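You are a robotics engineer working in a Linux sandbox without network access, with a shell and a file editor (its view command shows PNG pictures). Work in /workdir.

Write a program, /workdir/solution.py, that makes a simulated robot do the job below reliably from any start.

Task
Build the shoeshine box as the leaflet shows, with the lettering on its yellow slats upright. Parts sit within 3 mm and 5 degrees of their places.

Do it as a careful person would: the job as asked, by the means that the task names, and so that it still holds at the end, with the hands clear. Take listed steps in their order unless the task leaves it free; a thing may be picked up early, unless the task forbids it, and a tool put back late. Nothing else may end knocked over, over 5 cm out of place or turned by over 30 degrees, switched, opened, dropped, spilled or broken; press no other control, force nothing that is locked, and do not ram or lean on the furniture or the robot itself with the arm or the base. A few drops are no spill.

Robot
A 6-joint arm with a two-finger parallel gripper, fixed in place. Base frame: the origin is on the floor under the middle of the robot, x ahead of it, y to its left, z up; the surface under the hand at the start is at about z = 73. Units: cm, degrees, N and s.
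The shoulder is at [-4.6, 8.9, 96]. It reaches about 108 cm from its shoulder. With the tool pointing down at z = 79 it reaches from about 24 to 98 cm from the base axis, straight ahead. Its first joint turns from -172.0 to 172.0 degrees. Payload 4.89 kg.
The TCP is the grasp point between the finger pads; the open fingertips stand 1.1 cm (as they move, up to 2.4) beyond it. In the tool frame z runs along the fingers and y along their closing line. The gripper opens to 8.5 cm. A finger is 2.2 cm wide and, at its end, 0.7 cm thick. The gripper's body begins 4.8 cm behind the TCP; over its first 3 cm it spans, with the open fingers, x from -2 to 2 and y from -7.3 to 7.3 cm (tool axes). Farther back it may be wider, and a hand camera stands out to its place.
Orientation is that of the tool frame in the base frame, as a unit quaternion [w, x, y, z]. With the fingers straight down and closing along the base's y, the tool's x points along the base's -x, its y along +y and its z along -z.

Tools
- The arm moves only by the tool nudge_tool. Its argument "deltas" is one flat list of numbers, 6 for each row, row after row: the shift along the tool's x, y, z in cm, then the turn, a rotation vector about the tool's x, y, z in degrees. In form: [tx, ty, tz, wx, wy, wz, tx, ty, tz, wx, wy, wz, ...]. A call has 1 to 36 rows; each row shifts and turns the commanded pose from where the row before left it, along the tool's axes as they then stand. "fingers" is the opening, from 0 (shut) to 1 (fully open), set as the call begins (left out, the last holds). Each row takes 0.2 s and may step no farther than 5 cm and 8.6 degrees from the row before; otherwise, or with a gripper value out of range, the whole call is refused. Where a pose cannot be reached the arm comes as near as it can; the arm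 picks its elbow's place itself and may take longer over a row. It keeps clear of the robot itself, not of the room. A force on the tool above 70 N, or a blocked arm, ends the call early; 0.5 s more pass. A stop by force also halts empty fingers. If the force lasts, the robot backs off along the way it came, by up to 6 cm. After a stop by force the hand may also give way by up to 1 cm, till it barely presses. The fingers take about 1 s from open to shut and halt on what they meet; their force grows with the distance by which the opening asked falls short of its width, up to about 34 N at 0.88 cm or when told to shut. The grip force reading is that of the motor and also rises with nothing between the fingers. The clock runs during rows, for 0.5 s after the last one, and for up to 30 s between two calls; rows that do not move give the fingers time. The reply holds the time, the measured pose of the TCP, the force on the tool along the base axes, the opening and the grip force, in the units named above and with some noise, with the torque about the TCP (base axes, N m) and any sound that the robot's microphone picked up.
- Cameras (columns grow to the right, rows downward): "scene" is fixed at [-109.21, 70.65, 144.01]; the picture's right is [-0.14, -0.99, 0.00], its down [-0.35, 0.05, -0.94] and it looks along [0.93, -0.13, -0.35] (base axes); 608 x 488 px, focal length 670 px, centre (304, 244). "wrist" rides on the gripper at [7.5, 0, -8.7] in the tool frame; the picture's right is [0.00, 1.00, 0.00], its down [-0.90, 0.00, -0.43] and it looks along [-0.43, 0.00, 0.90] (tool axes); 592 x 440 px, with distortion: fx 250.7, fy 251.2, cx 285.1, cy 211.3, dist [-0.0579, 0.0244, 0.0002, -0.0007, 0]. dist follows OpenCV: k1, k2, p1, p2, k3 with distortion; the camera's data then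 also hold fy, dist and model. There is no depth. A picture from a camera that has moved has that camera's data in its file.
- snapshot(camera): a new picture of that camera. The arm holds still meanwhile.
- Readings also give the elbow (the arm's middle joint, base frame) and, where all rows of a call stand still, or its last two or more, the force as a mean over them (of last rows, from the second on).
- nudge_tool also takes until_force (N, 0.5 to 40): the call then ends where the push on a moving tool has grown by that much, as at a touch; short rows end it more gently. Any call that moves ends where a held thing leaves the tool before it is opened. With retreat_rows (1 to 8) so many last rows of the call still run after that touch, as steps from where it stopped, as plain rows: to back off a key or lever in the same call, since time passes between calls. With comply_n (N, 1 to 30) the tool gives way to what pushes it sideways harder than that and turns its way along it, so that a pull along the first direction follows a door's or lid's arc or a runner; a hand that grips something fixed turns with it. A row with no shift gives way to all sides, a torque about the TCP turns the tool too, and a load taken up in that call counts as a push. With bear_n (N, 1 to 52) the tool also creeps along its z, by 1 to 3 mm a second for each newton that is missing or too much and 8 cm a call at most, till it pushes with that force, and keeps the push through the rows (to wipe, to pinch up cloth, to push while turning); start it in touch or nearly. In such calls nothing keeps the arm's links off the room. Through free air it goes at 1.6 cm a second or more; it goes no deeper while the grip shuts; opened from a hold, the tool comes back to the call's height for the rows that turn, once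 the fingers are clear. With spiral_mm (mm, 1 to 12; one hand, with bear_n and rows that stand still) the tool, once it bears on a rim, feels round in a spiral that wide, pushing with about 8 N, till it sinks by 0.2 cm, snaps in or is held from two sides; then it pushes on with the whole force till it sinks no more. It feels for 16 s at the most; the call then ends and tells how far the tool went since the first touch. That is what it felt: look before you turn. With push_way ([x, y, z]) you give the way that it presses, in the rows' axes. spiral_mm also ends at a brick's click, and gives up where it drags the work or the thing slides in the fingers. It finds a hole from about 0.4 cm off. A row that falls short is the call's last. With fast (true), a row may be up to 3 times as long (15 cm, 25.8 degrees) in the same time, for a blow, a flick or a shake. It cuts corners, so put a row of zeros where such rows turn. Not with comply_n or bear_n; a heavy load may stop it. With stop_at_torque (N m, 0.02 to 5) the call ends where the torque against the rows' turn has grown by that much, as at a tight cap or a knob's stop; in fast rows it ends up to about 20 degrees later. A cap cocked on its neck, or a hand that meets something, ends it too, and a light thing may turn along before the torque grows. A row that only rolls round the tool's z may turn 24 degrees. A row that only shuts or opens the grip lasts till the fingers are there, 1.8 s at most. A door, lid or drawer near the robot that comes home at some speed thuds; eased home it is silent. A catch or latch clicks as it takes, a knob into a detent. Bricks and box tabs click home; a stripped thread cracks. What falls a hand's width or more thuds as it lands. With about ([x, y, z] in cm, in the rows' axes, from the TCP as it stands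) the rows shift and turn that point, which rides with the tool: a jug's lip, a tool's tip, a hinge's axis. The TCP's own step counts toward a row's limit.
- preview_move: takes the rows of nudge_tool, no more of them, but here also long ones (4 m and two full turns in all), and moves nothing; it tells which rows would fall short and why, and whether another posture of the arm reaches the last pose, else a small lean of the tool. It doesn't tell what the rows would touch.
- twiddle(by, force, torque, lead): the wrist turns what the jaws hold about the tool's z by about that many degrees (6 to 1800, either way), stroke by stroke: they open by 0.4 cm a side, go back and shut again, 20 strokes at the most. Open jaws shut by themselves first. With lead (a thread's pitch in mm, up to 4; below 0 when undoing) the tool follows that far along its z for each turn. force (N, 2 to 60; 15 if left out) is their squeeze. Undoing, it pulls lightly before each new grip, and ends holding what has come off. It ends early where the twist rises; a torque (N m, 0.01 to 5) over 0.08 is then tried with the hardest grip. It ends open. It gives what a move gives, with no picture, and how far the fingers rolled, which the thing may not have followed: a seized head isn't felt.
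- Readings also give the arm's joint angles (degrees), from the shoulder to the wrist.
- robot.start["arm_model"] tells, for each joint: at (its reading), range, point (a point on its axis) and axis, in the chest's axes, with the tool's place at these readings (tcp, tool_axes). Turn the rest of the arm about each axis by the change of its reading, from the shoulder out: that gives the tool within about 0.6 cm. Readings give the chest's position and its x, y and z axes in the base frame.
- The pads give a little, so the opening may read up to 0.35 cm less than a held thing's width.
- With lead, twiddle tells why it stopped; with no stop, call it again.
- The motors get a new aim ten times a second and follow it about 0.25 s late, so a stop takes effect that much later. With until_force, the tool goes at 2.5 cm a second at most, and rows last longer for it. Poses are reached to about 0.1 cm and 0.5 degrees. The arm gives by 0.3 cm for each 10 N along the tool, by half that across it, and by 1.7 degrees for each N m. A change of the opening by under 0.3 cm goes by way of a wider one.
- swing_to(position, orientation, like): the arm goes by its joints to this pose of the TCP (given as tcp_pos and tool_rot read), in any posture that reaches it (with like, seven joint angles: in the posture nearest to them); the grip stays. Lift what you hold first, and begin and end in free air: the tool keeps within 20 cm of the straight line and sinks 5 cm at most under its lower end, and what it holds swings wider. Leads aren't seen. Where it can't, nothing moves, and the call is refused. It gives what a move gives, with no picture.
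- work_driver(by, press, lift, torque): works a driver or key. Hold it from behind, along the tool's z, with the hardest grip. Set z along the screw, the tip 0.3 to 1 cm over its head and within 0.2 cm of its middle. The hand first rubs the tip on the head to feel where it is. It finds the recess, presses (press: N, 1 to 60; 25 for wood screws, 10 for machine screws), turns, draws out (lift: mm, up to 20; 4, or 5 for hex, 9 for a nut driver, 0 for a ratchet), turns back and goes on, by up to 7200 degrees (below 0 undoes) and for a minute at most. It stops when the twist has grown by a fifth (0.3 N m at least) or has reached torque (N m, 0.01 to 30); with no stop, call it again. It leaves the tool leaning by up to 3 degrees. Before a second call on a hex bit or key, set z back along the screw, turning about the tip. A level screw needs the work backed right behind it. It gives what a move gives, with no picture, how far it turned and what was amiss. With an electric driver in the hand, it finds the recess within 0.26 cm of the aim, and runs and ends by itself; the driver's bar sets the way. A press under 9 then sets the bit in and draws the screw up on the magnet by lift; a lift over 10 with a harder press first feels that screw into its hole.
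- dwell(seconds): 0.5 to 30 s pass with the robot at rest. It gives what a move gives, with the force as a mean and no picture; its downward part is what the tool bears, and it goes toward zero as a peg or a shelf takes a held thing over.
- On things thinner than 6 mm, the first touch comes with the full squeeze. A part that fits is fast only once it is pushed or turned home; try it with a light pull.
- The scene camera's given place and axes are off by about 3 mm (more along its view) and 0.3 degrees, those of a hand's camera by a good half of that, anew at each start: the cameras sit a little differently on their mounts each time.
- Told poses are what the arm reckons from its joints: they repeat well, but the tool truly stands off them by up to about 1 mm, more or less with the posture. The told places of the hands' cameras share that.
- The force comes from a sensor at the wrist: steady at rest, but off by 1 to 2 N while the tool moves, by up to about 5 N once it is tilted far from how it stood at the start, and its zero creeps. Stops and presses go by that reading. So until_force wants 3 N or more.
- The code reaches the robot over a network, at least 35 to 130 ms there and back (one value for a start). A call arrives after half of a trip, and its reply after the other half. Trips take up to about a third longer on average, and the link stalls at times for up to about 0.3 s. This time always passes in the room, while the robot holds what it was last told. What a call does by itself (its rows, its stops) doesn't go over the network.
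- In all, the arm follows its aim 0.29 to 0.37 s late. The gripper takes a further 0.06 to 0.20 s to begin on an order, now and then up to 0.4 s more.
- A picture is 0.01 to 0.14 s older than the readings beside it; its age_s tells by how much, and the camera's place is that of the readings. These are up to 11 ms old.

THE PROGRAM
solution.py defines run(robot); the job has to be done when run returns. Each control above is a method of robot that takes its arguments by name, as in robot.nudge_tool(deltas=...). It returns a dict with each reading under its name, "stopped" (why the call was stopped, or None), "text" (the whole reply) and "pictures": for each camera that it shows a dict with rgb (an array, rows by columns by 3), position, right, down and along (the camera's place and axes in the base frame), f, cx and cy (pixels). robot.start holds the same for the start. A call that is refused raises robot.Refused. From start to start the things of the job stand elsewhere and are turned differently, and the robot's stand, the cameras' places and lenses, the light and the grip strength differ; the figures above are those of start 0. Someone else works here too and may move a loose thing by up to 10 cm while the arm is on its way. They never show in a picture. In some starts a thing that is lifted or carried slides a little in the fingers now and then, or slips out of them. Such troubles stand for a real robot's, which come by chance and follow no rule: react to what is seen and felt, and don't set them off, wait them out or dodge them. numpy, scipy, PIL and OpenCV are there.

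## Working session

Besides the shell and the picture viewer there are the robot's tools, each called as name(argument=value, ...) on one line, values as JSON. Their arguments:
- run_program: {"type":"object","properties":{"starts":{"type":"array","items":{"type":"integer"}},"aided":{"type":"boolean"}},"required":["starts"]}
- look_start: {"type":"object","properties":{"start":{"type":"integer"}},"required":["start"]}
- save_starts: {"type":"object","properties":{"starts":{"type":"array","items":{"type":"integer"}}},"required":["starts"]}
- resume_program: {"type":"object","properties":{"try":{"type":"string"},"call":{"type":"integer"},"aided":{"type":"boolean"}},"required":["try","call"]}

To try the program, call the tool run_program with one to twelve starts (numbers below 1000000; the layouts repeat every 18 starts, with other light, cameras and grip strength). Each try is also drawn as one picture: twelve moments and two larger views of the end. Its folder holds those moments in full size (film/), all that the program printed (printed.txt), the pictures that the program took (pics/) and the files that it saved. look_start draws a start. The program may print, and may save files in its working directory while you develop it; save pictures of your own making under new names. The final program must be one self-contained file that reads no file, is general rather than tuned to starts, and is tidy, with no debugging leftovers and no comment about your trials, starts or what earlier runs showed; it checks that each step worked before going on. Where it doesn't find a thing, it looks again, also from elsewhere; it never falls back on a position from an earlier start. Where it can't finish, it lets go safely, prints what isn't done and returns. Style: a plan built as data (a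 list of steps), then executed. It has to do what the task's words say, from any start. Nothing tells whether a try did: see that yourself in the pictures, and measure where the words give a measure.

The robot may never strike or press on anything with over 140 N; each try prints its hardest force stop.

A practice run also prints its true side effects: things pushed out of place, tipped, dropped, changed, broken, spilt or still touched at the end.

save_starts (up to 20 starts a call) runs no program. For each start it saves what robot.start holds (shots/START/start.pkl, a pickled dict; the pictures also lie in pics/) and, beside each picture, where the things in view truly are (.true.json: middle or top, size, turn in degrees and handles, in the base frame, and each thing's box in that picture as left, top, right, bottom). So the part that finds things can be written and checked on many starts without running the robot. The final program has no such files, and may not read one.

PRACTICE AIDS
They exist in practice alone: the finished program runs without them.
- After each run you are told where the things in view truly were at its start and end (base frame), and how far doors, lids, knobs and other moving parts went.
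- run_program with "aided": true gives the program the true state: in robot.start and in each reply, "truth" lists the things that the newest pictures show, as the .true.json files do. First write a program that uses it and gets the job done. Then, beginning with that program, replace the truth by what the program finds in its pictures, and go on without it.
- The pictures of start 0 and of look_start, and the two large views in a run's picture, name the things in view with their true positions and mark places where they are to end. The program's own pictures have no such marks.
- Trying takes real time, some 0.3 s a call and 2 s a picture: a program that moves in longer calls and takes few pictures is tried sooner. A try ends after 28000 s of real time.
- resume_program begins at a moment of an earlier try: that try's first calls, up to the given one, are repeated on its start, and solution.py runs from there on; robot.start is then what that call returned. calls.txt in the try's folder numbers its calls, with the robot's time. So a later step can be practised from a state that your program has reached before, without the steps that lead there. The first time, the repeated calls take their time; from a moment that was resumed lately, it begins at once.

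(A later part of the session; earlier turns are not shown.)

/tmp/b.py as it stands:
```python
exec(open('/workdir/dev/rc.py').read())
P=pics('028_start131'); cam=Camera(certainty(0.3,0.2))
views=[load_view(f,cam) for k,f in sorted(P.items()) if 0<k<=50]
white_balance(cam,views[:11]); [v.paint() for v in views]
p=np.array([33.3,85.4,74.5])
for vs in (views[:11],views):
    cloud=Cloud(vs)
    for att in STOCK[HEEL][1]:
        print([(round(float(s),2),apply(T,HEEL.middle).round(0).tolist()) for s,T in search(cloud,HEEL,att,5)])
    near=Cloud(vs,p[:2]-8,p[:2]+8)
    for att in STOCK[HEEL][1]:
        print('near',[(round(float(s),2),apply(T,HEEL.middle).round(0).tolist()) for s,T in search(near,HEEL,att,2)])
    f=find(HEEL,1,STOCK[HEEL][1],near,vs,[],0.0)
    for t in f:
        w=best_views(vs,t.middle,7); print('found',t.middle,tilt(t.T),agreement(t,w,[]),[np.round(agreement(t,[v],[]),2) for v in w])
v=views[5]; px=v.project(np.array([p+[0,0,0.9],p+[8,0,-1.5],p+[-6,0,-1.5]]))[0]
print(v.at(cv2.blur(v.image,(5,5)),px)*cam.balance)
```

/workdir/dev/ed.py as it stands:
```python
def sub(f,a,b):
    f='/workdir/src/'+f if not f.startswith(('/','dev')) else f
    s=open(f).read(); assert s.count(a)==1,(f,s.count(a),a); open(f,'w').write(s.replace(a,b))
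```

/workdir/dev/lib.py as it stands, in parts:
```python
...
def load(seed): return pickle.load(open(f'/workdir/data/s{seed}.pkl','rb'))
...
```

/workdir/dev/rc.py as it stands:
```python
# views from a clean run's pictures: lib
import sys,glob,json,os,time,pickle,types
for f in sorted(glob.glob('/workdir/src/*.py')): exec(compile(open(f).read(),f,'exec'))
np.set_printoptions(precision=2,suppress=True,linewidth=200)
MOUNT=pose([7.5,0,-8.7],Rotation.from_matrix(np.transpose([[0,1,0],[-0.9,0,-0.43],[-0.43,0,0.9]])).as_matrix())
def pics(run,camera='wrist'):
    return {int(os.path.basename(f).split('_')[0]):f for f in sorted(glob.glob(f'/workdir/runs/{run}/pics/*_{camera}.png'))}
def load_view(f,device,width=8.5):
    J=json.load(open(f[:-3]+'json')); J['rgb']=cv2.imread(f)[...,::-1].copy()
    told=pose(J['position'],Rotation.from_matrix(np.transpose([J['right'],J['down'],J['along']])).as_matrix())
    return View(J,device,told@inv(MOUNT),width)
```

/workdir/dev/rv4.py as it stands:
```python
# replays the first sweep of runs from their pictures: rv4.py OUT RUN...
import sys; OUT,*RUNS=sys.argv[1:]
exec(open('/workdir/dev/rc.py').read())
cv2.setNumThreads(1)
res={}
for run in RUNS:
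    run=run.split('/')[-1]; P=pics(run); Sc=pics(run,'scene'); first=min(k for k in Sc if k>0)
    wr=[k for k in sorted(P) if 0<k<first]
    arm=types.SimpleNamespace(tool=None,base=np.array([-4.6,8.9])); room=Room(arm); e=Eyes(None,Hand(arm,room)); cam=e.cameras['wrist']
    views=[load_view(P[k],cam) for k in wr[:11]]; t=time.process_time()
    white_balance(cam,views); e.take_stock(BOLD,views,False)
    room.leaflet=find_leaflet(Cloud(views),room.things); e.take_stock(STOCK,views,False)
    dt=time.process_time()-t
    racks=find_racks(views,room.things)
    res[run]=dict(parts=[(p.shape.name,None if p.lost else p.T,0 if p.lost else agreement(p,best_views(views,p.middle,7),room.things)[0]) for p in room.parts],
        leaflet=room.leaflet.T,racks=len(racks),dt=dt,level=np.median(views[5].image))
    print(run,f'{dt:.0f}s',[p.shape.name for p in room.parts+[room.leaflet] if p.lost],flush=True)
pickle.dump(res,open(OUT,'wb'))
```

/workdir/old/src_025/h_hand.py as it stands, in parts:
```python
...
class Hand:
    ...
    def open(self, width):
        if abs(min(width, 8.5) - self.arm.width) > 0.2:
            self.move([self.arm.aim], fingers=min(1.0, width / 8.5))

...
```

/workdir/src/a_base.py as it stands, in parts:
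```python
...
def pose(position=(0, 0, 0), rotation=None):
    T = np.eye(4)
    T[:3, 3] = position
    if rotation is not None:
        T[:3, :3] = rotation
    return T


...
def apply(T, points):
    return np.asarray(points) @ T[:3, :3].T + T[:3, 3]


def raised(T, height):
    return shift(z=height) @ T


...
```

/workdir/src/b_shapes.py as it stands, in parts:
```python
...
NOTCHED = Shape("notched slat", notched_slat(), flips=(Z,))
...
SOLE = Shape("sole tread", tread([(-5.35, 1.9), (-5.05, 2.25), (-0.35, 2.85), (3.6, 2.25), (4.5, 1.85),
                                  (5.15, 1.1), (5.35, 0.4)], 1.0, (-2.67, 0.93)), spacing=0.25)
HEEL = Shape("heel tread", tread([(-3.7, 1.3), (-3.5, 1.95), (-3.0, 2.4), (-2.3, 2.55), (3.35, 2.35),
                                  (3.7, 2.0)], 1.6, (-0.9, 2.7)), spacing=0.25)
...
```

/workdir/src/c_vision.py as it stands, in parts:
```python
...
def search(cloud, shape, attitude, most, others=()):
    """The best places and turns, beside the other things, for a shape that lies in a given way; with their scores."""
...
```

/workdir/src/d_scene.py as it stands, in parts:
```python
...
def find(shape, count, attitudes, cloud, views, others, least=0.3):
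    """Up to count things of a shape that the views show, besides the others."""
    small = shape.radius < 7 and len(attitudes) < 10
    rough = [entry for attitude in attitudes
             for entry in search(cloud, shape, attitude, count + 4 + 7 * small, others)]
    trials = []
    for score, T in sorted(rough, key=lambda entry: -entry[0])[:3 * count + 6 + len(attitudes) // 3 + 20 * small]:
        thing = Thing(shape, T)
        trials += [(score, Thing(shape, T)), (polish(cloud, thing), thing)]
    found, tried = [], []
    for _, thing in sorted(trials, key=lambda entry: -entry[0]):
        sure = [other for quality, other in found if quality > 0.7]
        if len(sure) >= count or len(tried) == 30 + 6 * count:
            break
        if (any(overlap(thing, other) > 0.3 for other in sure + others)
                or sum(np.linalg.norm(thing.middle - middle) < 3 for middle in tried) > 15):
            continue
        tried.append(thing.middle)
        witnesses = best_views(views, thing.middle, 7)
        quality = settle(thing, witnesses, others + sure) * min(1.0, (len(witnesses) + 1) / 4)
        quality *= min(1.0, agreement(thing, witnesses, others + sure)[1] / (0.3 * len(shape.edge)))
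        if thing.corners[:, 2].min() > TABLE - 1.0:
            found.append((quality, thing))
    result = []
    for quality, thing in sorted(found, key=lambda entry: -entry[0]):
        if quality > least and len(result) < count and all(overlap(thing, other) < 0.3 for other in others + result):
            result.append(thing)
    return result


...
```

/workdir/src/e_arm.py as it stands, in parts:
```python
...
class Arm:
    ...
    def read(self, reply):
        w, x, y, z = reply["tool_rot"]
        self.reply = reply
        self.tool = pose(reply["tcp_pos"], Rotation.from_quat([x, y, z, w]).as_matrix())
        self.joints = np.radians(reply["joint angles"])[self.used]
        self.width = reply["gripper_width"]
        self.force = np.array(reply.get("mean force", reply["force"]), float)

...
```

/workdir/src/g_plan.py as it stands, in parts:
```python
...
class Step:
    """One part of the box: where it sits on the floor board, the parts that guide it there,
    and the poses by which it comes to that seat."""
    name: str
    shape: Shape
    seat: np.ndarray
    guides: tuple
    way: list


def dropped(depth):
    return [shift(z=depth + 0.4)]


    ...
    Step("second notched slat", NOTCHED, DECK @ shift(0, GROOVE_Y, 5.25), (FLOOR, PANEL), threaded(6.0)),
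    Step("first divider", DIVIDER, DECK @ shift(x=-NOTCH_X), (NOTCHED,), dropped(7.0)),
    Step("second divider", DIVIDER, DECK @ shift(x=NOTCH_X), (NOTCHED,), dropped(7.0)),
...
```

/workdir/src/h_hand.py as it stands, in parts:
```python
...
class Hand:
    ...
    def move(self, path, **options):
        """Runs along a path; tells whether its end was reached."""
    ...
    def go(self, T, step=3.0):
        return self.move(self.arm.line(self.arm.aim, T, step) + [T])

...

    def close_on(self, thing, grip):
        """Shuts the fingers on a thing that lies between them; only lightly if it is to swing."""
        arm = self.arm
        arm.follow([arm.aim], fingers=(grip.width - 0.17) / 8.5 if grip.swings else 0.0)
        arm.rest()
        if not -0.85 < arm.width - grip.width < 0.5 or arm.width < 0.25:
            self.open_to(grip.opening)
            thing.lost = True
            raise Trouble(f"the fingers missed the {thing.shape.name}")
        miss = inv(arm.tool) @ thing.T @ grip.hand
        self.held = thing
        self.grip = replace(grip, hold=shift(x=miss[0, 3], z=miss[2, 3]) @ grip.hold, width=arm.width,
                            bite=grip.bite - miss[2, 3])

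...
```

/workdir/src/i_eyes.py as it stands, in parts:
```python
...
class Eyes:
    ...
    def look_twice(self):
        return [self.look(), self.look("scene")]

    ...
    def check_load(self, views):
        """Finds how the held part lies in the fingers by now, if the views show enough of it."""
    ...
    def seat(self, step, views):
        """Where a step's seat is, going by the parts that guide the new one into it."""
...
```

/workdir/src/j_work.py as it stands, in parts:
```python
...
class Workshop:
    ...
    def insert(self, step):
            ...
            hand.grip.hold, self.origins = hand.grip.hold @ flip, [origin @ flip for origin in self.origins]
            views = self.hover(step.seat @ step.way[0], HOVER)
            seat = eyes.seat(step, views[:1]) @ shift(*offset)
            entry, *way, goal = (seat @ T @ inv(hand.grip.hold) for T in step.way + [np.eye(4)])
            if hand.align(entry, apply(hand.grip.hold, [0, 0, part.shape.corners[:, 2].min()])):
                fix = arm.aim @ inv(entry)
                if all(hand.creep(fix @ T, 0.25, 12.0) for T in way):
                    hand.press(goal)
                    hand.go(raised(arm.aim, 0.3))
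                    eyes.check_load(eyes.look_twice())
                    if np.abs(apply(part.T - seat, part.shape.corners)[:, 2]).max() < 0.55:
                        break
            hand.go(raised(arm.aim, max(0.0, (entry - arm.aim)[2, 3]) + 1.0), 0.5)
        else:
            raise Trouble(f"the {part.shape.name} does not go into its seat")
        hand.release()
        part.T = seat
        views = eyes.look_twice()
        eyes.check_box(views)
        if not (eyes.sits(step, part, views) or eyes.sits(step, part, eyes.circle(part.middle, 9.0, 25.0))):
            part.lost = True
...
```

```bash
cd /workdir && python3 - <<'E'
exec(open('dev/ed.py').read())
sub('d_scene.py','''    small = shape.radius < 7 and len(attitudes) < 10
    rough = [entry for attitude in attitudes
             for entry in search(cloud, shape, attitude, count + 4 + 7 * small, others)]
''','''    extra = 24 if shape in (SOLE, HEEL) else 0  # the racks look much like treads, so more places are tried for these
    rough = [entry for attitude in attitudes
             for entry in search(cloud, shape, attitude, count + 4 + extra // len(attitudes), others)]
''')
sub('d_scene.py','len(attitudes) // 3 + 20 * small]','len(attitudes) // 3 + extra]')
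sub('d_scene.py','len(tried) == 30 + 6 * count:','len(tried) == 30 + 6 * count + extra:')
sub('g_plan.py','''    """One part of the box: where it sits on the floor board, the parts that guide it there,
    and the poses by which it comes to that seat."""''','''    """One part of the box: where it sits on the floor board, the parts that guide it there,
    the poses by which it comes to that seat, and the line, if any, along which it has to be centred in it."""''')
sub('g_plan.py','''    way: list

''','''    way: list
    play: np.ndarray = None

''')
s=open('src/g_plan.py').read().replace('(NOTCHED,), dropped(7.0))','(NOTCHED,), dropped(7.0), Y)'); open('src/g_plan.py','w').write(s)
sub('h_hand.py','''    def close_on(self''','''    def centre(self, goal, line):
        """Eases the held part off its seat and shifts it along a line, to where the tool pose goal has it."""
        arm, middle = self.arm, apply(self.grip.hold, self.held.shape.middle)
        self.move([arm.aim] * 2)
        for _ in range(3):
            miss = line @ apply(goal - arm.tool, middle)
            if abs(miss) < 0.04:
                break
            shifted = pose(miss * line) @ arm.aim
            self.move([raised(arm.aim, 0.4)] * 2 + [raised(shifted, 0.4)] * 3 + [raised(shifted, 0.2)] + [shifted] * 3)

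    def close_on(self''')
sub('j_work.py','''                    hand.go(raised(arm.aim, 0.3))
                    eyes.check_load(eyes.look_twice())
''','''                    hand.go(raised(arm.aim, 0.3))
                    if step.play is not None:
                        hand.centre(goal, seat[:3, :3] @ step.play)
                    eyes.check_load(eyes.look_twice())
''')
E
awk 'length>120' src/*.py; grep -n "divider JOB" runs/023_start95/log.txt | cut -c1-80; awk '$1>=330 && $1<=345' runs/023_start95/moves.txt | cut -c1-150; grep -n "press" runs/023_start95/log.txt | sed -n 7,9p
```

```text
68:[282] first divider JOB insert divider [72.5 37.6 77.6] tilt 0 cost 2.3 w 0.6
78:[318] second divider JOB insert divider [75.9 34.1 77.6] tilt 0 cost 2.3 w 0.
87:[353] third divider JOB insert divider [79.4 30.8 77.6] tilt 0 cost 0.0 w 0.6
330 607.8 1 {'fingers': 0.0} [78.22, 36.52, 82.54] [-0.2, 0.76, 0.56] [-0.12, -0.04, 0.01] 0.6 
331 609.1 3 {} [78.22, 36.52, 82.54] [-0.3, 0.78, 0.49] [-0.1, -0.01, 0.01] 0.6 
332 611.3 8 {} [78.2, 36.42, 88.59] [0.2, 0.5, -0.2] [-0.07, 0.04, 0.0] 0.6 
335 619.6 36 {} [65.81, 45.12, 102.56] [0.4, 0.1, 0.1] [-0.02, 0.07, 0.0] 0.6 
336 622.2 10 {} [61.52, 47.32, 102.54] [-0.1, 0.5, 0.1] [-0.06, -0.03, 0.0] 0.6 
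337 626.9 6 {'until_force': 9.0} [61.59, 47.37, 93.56] [0.0, 0.4, -0.1] [-0.07, 0.0, 0.01] 0.6 
338 627.9 2 {} [61.6, 47.46, 93.58] [0.0, 0.1, -0.1] [-0.02, 0.0, 0.01] 0.6 
341 630.4 7 {'until_force': 6.0} [61.56, 47.53, 91.01] [-0.5, 0.4, 0.4] [-0.07, -0.06, 0.03] 0.6 
342 631.6 3 {} [61.56, 47.52, 91.01] [-0.24, 0.26, 0.3] [-0.06, -0.07, 0.02] 0.6 
343 639.5 36 {'until_force': 9.0} [61.64, 47.51, 83.73] [-0.1, 0.4, 0.1] [-0.07, -0.01, 0.02] 0.6 
344 640.5 2 {'until_force': 9.0} [61.64, 47.53, 83.63] [-1.6, -0.3, 6.5] [-0.07, 0.02, 0.01] 0.6 
345 641.8 3 {} [61.65, 47.54, 83.63] [-1.68, -0.35, 6.68] [-0.06, 0.02, 0.01] 0.6 
75:[311]   press -0.0 [-1.46 -0.32 11.96] [-0.09, 0.19, 0.05]
84:[346]   press 0.05 [-1.9  -0.42 10.61] [-0.11, 0.08, 0.04]
93:[381]   press 0.03 [-2.56 -1.16 15.51] [-0.15, 0.1, -0.01]
```

```bash
cd /workdir && export OMP_NUM_THREADS=1 OPENBLAS_NUM_THREADS=1; python3 dev/rv4.py /tmp/x1.pkl 028_start131 & (sed 's#exec(compile(open(f).read(),f#exec(compile(open(f).read().replace("/ 3 + 18","/ 3 + 8"),f#' dev/rc.py > /tmp/rc8.py; sed 's#/workdir/dev/rc.py#/tmp/rc8.py#' dev/rv4.py > /tmp/rv48.py; python3 /tmp/rv48.py /tmp/x2.pkl 028_start131); wait; python3 /tmp/b.py | head -9; python3 -c "
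import pickle
for f in '12': print([(n,None if T is None else T[:3,3].round(1).tolist(),round(float(q),2)) for n,T,q in pickle.load(open(f'/tmp/x{f}.pkl','rb'))['028_start131']['parts'][-2:]])"
```

```text
028_start131 37s []
028_start131 41s []
[(0.66, [51.0, 70.0, 74.0]), (0.54, [30.0, 65.0, 74.0]), (0.51, [48.0, 67.0, 74.0]), (0.5, [33.0, 86.0, 74.0]), (0.5, [25.0, 61.0, 74.0])]
[(0.66, [51.0, 70.0, 75.0]), (0.53, [30.0, 65.0, 75.0]), (0.51, [33.0, 86.0, 75.0]), (0.51, [25.0, 61.0, 75.0]), (0.49, [48.0, 67.0, 75.0])]
[(0.68, [49.0, 71.0, 74.0]), (0.64, [34.0, 85.0, 74.0]), (0.58, [30.0, 64.0, 74.0]), (0.54, [33.0, 68.0, 74.0]), (0.51, [26.0, 62.0, 74.0])]
[(0.69, [48.0, 71.0, 74.0]), (0.66, [48.0, 67.0, 74.0]), (0.65, [34.0, 86.0, 74.0]), (0.59, [31.0, 65.0, 74.0]), (0.58, [38.0, 82.0, 74.0])]
near [(0.5, [33.0, 86.0, 74.0]), (0.41, [38.0, 82.0, 74.0])]
near [(0.51, [33.0, 86.0, 75.0]), (0.38, [38.0, 82.0, 75.0])]
near [(0.65, [33.0, 86.0, 74.0]), (0.51, [38.0, 82.0, 74.0])]
near [(0.66, [34.0, 86.0, 74.0]), (0.58, [37.0, 81.0, 74.0])]
found [33.52 85.37 74.62] 25.629098311238945 (np.float64(0.5799761892399731), 654) [array([  0.62, 152.  ]), array([  0.31, 118.  ]), array([  0.67, 134.  ]), array([  0.64, 119.  ]), array([  0.55, 131.  ])]
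[('sole tread', [49.7, 70.5, 74.2], 0.59), ('heel tread', [33.5, 85.1, 74.2], 0.62)]
[('sole tread', [49.7, 70.5, 74.2], 0.57), ('heel tread', [33.5, 85.1, 74.2], 0.54)]
```

```bash
cd /workdir && ls && cat dev/rv4.sh && cat dev/rv4.py && diff -r old/src_026 src
```

```text
data
dev
old
pics
runs
shots
solution.py
src
start0
v
#!/bin/sh
# rv4.sh TAG
export OMP_NUM_THREADS=1 OPENBLAS_NUM_THREADS=1
python3 dev/rv4.py /tmp/$1_a.pkl runs/023_* runs/027_* > /tmp/$1_a.txt 2>&1 &
python3 dev/rv4.py /tmp/$1_b.pkl runs/025_* runs/028_* > /tmp/$1_b.txt 2>&1
wait; cat /tmp/$1_a.txt /tmp/$1_b.txt | grep -v '\[\]'
# replays the first sweep of runs from their pictures: rv4.py OUT RUN...
import sys; OUT,*RUNS=sys.argv[1:]
exec(open('/workdir/dev/rc.py').read())
cv2.setNumThreads(1)
res={}
for run in RUNS:
    run=run.split('/')[-1]; P=pics(run); Sc=pics(run,'scene'); first=min(k for k in Sc if k>0)
    wr=[k for k in sorted(P) if 0<k<first]
    arm=types.SimpleNamespace(tool=None,base=np.array([-4.6,8.9])); room=Room(arm); e=Eyes(None,Hand(arm,room)); cam=e.cameras['wrist']
    views=[load_view(P[k],cam) for k in wr[:11]]; t=time.process_time()
    white_balance(cam,views); e.take_stock(BOLD,views,False)
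    room.leaflet=find_leaflet(Cloud(views),room.things); e.take_stock(STOCK,views,False)
    dt=time.process_time()-t
    racks=find_racks(views,room.things)
    res[run]=dict(parts=[(p.shape.name,None if p.lost else p.T,0 if p.lost else agreement(p,best_views(views,p.middle,7),room.things)[0]) for p in room.parts],
        leaflet=room.leaflet.T,racks=len(racks),dt=dt,level=np.median(views[5].image))
    print(run,f'{dt:.0f}s',[p.shape.name for p in room.parts+[room.leaflet] if p.lost],flush=True)
pickle.dump(res,open(OUT,'wb'))
diff -r old/src_026/c_vision.py src/c_vision.py
68c68
<         level = (red + green + blue) / 3 + 8
---
>         level = (red + green + blue) / 3 + 18
359,360c359,367
< def search(cloud, shape, attitude, most):
<     """The best places and turns for a shape that lies in a given way, with their scores."""
---
> def overlap(thing, other):
>     """How deep two things reach into each other, where they do."""
>     if np.linalg.norm(thing.middle - other.middle) > thing.shape.radius + other.shape.radius:
>         return 0.0
>     return max(np.mean(b.distance(apply(a.T, a.shape.skin[:200])) < 0.15) for a, b in ((thing, other), (other, thing)))
> 
> 
> def search(cloud, shape, attitude, most, others=()):
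>     """The best places and turns, beside the other things, for a shape that lies in a given way; with their scores."""
374c381
<     found = []
---
>     found, taken = [], []
381,382c388,391
<         if all(shape.distance([apply(inv(other), middle)])[0] > 0.8 for _, other in found):
<             found.append((scores[i, j], T))
---
>         if all(other.distance([middle])[0] > 0.8 for other in taken):
>             taken.append(Thing(shape, T))
>             if all(overlap(taken[-1], other) < 0.5 for other in others):
>                 found.append((scores[i, j], T))
diff -r old/src_026/d_scene.py src/d_scene.py
39,45d38
< def overlap(thing, other):
<     """How deep two things reach into each other, where they do."""
<     if np.linalg.norm(thing.middle - other.middle) > thing.shape.radius + other.shape.radius:
<         return 0.0
<     return max(np.mean(b.distance(apply(a.T, a.shape.skin[:200])) < 0.15) for a, b in ((thing, other), (other, thing)))
< 
< 
124,125c117,119
<     rough = [(score, T) for attitude in attitudes for score, T in search(cloud, shape, attitude, count + 4)
<              if all(overlap(Thing(shape, T), other) < 0.5 for other in others)]
---
>     extra = 24 if shape in (SOLE, HEEL) else 0  # the racks look much like treads, so more places are tried for these
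>     rough = [entry for attitude in attitudes
>              for entry in search(cloud, shape, attitude, count + 4 + extra // len(attitudes), others)]
127c121
<     for score, T in sorted(rough, key=lambda entry: -entry[0])[:3 * count + 6 + len(attitudes) // 3]:
---
>     for score, T in sorted(rough, key=lambda entry: -entry[0])[:3 * count + 6 + len(attitudes) // 3 + extra]:
133c127
<         if len(sure) >= count or len(tried) == 30 + 6 * count:
---
>         if len(sure) >= count or len(tried) == 30 + 6 * count + extra:
diff -r old/src_026/g_plan.py src/g_plan.py
8c8
<     and the poses by which it comes to that seat."""
---
>     the poses by which it comes to that seat, and the line, if any, along which it has to be centred in it."""
13a14
>     play: np.ndarray = None
35,37c36,38
<     Step("first divider", DIVIDER, DECK @ shift(x=-NOTCH_X), (NOTCHED,), dropped(7.0)),
<     Step("second divider", DIVIDER, DECK @ shift(x=NOTCH_X), (NOTCHED,), dropped(7.0)),
<     Step("third divider", DIVIDER, DECK, (NOTCHED,), dropped(7.0)),
---
>     Step("first divider", DIVIDER, DECK @ shift(x=-NOTCH_X), (NOTCHED,), dropped(7.0), Y),
>     Step("second divider", DIVIDER, DECK @ shift(x=NOTCH_X), (NOTCHED,), dropped(7.0), Y),
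>     Step("third divider", DIVIDER, DECK, (NOTCHED,), dropped(7.0), Y),
diff -r old/src_026/h_hand.py src/h_hand.py
79a80,90
>     def centre(self, goal, line):
>         """Eases the held part off its seat and shifts it along a line, to where the tool pose goal has it."""
>         arm, middle = self.arm, apply(self.grip.hold, self.held.shape.middle)
>         self.move([arm.aim] * 2)
>         for _ in range(3):
>             miss = line @ apply(goal - arm.tool, middle)
>             if abs(miss) < 0.04:
>                 break
>             shifted = pose(miss * line) @ arm.aim
>             self.move([raised(arm.aim, 0.4)] * 2 + [raised(shifted, 0.4)] * 3 + [raised(shifted, 0.2)] + [shifted] * 3)
> 
diff -r old/src_026/j_work.py src/j_work.py
159a160,161
>                     if step.play is not None:
>                         hand.centre(goal, seat[:3, :3] @ step.play)
```

```bash
cd /workdir && ls /tmp/old_* ; (nohup sh dev/rv4.sh new > /tmp/rv4_new.out 2>&1 &) ; cat src/j_work.py
```

```text
/tmp/old_a.pkl
/tmp/old_a.txt
/tmp/old_b.pkl
/tmp/old_b.txt


# ---------------------------------------------------------------- the work

class Workshop:
    """Carries out the steps of the plan, and puts right what goes wrong."""

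    def __init__(self, robot):
        self.arm = Arm(robot)
        self.room = Room(self.arm)
        self.hand = Hand(self.arm, self.room)
        self.eyes = Eyes(robot, self.hand)
        self.origins = []

    def approach(self, thing, grip):
        """Brings the open fingers to just before a thing, looking at it twice on the way."""
        room, hand, eyes = self.room, self.hand, self.eyes
        tool = thing.T @ grip.hand
        perches = [tool @ shift(z=-11), room.over(tool @ shift(z=-5), tool[2, 3] + 10), tool @ shift(z=-5)]
        perch, opening = next(((T, opening) for opening in (8.5, grip.opening) for T in perches
                               if room.passable([T], opening, 0.5)), (perches[-1], grip.opening))
        hand.travel(perch, opening)
        views = [eyes.look()]
        eyes.confirm(thing, views)
        check_way_round(thing, views, room.things)
        distance, angle = gap(tool, thing.T @ grip.hand)
        if not eyes.check_loose(views, thing.middle, 8.0) or distance > 0.4 or angle > 10:
            raise Trouble(f"things have shifted about the {thing.shape.name}")
        hand.open_to(grip.opening)
        hand.go(thing.T @ grip.hand @ shift(z=-5))
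        eyes.confirm(thing, [eyes.look()], 0.08)

    def pick(self, thing, grip):
        arm, hand = self.arm, self.hand
        self.approach(thing, grip)
        tool = above_table(thing.T @ grip.hand, grip)
        if not (hand.creep(tool @ shift(z=-0.9)) and hand.creep(tool, 0.2, 4.0)):
            hand.go(arm.aim @ shift(z=-0.1))
        try:
            if -(inv(tool) @ arm.tool)[2, 3] > min(0.6 * grip.bite, grip.bite - 0.22):
                raise Trouble(f"the fingers met something beside the {thing.shape.name}")
            hand.close_on(thing, grip)
        except Trouble:
            self.room.bumps += [*apply(arm.tool, block([0], both(grip.opening / 2 + 0.3), [fingertip(grip.opening)]))]
            thing.misses += 1
            raise
        self.origins, bite, thing.misses = [] if grip.swings else [thing.T], hand.grip.bite, 0
        if grip.swings:
            if not hand.move(swinging(thing, grip)):
                raise Trouble(f"the {thing.shape.name} does not swing up")
            hand.move([arm.aim] * 5, fingers=0.0)
        hand.go(next(T for T in (raised(arm.aim, up) for up in (6, 4.5, 3.5, 0)) if arm.solve(T) is not None), 1.0)
        self.eyes.check_load(self.eyes.look_twice())
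        if hand.grip.bite < 0.5 * bite - 0.1:
            raise Trouble(f"the {thing.shape.name} slid in the fingers")

    def lower(self, goal, beyond=0.3):
        """Brings the held part down to a pose, till it touches."""
        arm, room, hand, thing = self.arm, self.room, self.hand, self.hand.held
        tool = goal @ inv(hand.grip.hold)
        if not 0 < (arm.aim - tool)[2, 3] < 7 or np.linalg.norm((arm.aim - tool)[:2, 3]) > 1:
            hand.travel(raised(tool, 3.5))
            self.eyes.check_load(self.eyes.look_twice())
            tool = goal @ inv(hand.grip.hold)
        tool = above_table(tool, hand.grip)
        if not room.hand_fits(tool, hand.grip.width + 0.6, 0.0, [thing]) or room.posture(tool, [thing]) is None:
            raise Trouble(f"the hand has no room to set the {thing.shape.name} down")
        above = pose([*tool[:2, 3], arm.aim[2, 3]], tool[:3, :3])
        if not (hand.align(above, apply(hand.grip.hold, thing.shape.middle))
                and hand.creep(raised(arm.aim, (tool - above)[2, 3] + 0.7))
                and hand.creep(raised(arm.aim, -0.7 - beyond), 0.1, 3.0)):
            hand.go(raised(arm.aim, 0.05))

    def set_down(self, goal, rest=None):
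        """Lets go of the held part at a pose, and checks whether it rests where it is meant to."""
        thing = self.hand.held
        self.lower(goal)
        self.hand.release()
        thing.T, thing.moves = goal if rest is None else rest, thing.moves + 1
        try:
            self.eyes.confirm(thing, [self.eyes.look()], 0.25)
        except Trouble:
            thing.doubts = 0

    def park(self, goal):
        """Puts the held part on the free table, in the way that suits how it is held by now."""
        better = parking(self.room, self.hand.held, self.hand.grip)
        self.set_down(goal if better is None else better)

    def hang_up(self, goal, rest):
        """Lays the held divider on the notched slats, where it comes to hang upright."""
        self.hover(goal, 3.5)
        self.set_down(self.room.floor.T @ goal, self.room.floor.T @ rest)

    def drag(self, thing, start, way):
        """Rests the shut fingers lightly on a lying thing and draws it along the table."""
        arm, hand = self.arm, self.hand
        hand.travel(raised(start, 5.0), 0.0)
        self.eyes.confirm(thing, [self.eyes.look()])
        if not (hand.creep(raised(start, 0.7)) and hand.creep(raised(start, -1.5), 0.1, 3.0)):
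            hand.go(raised(arm.aim, -0.12))
            hand.creep(pose(way) @ arm.aim, 0.5, 15.0)
        hand.back_off()
        thing.T, thing.lost, thing.misses, thing.moves = pose(way) @ thing.T, True, 0, thing.moves + 1

    def stand_up(self, goal, ledge):
        """Leans the held slat on a ledge and pushes its foot in, till it stands upright."""
        room, hand, eyes, slat = self.room, self.hand, self.eyes, self.hand.held
        self.hover(goal, 3.0)
        self.lower(room.floor.T @ goal, 0.0)
        hand.release(0.7)
        slat.T = room.floor.T @ ledge @ LEANED[0]
        hand.travel(room.floor.T @ ledge @ PUSH[0], PUSH_OPENING)
        views = [eyes.look()]
        eyes.check_box(views)
        best_fit(slat, views, room.things, [room.floor.T @ ledge @ T for T in LEANED], certainty(0.4, 3.0))
        eyes.confirm(slat, views)
        before, behind, pushed = (room.floor.T @ ledge @ T for T in PUSH)
        if not hand.creep(behind, force=4.0):
            room.racks |= covered([apply(behind, block(both(1.1), both(4.0), [0]))])
            raise Trouble("the fingers met something beside the floor board")
        hand.creep(pushed, 0.15, 5.0)
        hand.go(self.arm.aim @ shift(x=1.0, z=-0.2), 0.3)
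        hand.go(before)
        views = [eyes.look()]
        best_fit(slat, views, room.things, [room.floor.T @ ledge @ T for T in STOOD_UP], certainty(0.25, 3.0), 0.0)
        eyes.confirm(slat, views)

    def hover(self, goal, height):
        """Holds the part above a pose on the box, and measures both; gives the views."""
        room, hand, eyes = self.room, self.hand, self.eyes
        for _ in range(3):
            tool = raised(room.floor.T @ goal, height) @ inv(hand.grip.hold)
            hand.travel(tool)
            views = eyes.look_twice()
            eyes.check_load(views)
            if not eyes.check_box(views):
                eyes.search(FLOOR)
            elif gap(tool, raised(room.floor.T @ goal, height) @ inv(hand.grip.hold))[0] < 1.5:
                return views
        raise Trouble("the box and the part do not keep still")

    def insert(self, step):
        """Brings the held part into its seat and lets go of it."""
        arm, room, hand, eyes, part = self.arm, self.room, self.hand, self.eyes, self.hand.held
        for offset in OFFSETS:
            flip = next((flip for flip in part.shape.flips
                         if can_seat(room, step, part, hand.grip.hold @ flip, hand.grip.width - 0.2, 0.55)), None)
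            if flip is None:
                raise Trouble(f"the {part.shape.name} cannot reach its seat as it is held")
            hand.grip.hold, self.origins = hand.grip.hold @ flip, [origin @ flip for origin in self.origins]
            views = self.hover(step.seat @ step.way[0], HOVER)
            seat = eyes.seat(step, views[:1]) @ shift(*offset)
            entry, *way, goal = (seat @ T @ inv(hand.grip.hold) for T in step.way + [np.eye(4)])
            if hand.align(entry, apply(hand.grip.hold, [0, 0, part.shape.corners[:, 2].min()])):
                fix = arm.aim @ inv(entry)
                if all(hand.creep(fix @ T, 0.25, 12.0) for T in way):
                    hand.press(goal)
                    hand.go(raised(arm.aim, 0.3))
                    if step.play is not None:
                        hand.centre(goal, seat[:3, :3] @ step.play)
                    eyes.check_load(eyes.look_twice())
                    if np.abs(apply(part.T - seat, part.shape.corners)[:, 2]).max() < 0.55:
                        break
            hand.go(raised(arm.aim, max(0.0, (entry - arm.aim)[2, 3]) + 1.0), 0.5)
        else:
            raise Trouble(f"the {part.shape.name} does not go into its seat")
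        hand.release()
        part.T = seat
        views = eyes.look_twice()
        eyes.check_box(views)
        if not (eyes.sits(step, part, views) or eyes.sits(step, part, eyes.circle(part.middle, 9.0, 25.0))):
            part.lost = True
            raise Trouble(f"the {part.shape.name} does not sit in its place")
        room.install(step, part)

    def do(self, job):
        try:
            if job.grip:
                self.pick(job.thing, job.grip)
            getattr(self, job.action)(*job.given)
        except Trouble:
            if not job.thing.lost:
                self.room.failed.append(job.grip)
            raise

    def let_go(self):
        """Frees the hand: a held part goes back, or to the free table, or else straight down."""
        arm, room, hand, part = self.arm, self.room, self.hand, self.hand.held
        if not part:
            hand.back_off()
        for origin in self.origins + [None]:
            try:
                if hand.held and (goal := parking(room, part, hand.grip) if origin is None else origin) is not None:
                    self.set_down(goal)
            except Trouble as trouble:
                note(trouble)
        if hand.held:
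            hand.creep(raised(arm.aim, TABLE - part.corners[:, 2].min() - 0.3), 0.3, 4.0)
            part.lost = True
            hand.release()

    def doubt(self, step):
        """Has the parts for a step that seems impossible searched for afresh; gives the place to look at first."""
        wanted = [part for part in self.room.loose if part.shape is step.shape and part is not self.hand.held]
        for part in wanted:
            part.lost = True
        return (wanted + [self.room.floor])[0].middle

    def carry_out(self, step):
        """Works till a step is done; tells whether it is."""
        room, patience, scene = self.room, 12, None
        for _ in range(24):
            if step in room.built or patience <= 0:
                break
            job = None
            try:
                if scene is not None:
                    self.let_go()
                self.eyes.search(step.shape, scene)
                scene = None
                if seated := [part for part in room.loose if in_seat(room, step, part)]:
                    room.install(step, seated[0])
                else:
                    self.do(job := next_job(room, step))
            except Exception as trouble:
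                note(f"{step.name}: {trouble}")
                patience, scene = (patience - 1, self.arm.tool[:3, 3]) if job else (patience - 3, self.doubt(step))
        return step in room.built

    def inspect(self):
        """Looks at the box from all sides; parts that are not in their places count as loose again."""
        room, eyes = self.room, self.eyes
        views = eyes.circle(room.floor.middle, 13.0, 25.0) + [eyes.look("scene")]
        if not eyes.check_box(views):
            eyes.search(FLOOR)
            return False
        for step, part in list(room.built.items()):
            if eyes.sits(step, part, views):
                room.install(step, part)
            else:
                note(f"{step.name}: it is not in its place")
                part.lost = True
                del room.built[step]
        return len(room.built) == len(PLAN)

    def withdraw(self):
        try:
            if self.hand.held or self.arm.tool[2, 3] < TABLE + 20:
                self.let_go()
            self.hand.travel(self.room.over(self.arm.aim, TABLE + 32))
        except Exception as trouble:
            note(trouble)


def run(robot):
    shop = Workshop(robot)
    try:
        shop.eyes.survey()
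        for _ in range(3):
            if not all(shop.carry_out(step) for step in PLAN) or shop.inspect():
                break
    except Exception as trouble:
        note(trouble)
    shop.withdraw()
    undone = [step.name for step in PLAN if step not in shop.room.built]
    note("Not done: " + ", ".join(undone) if undone else "The shoeshine box is built.")
```

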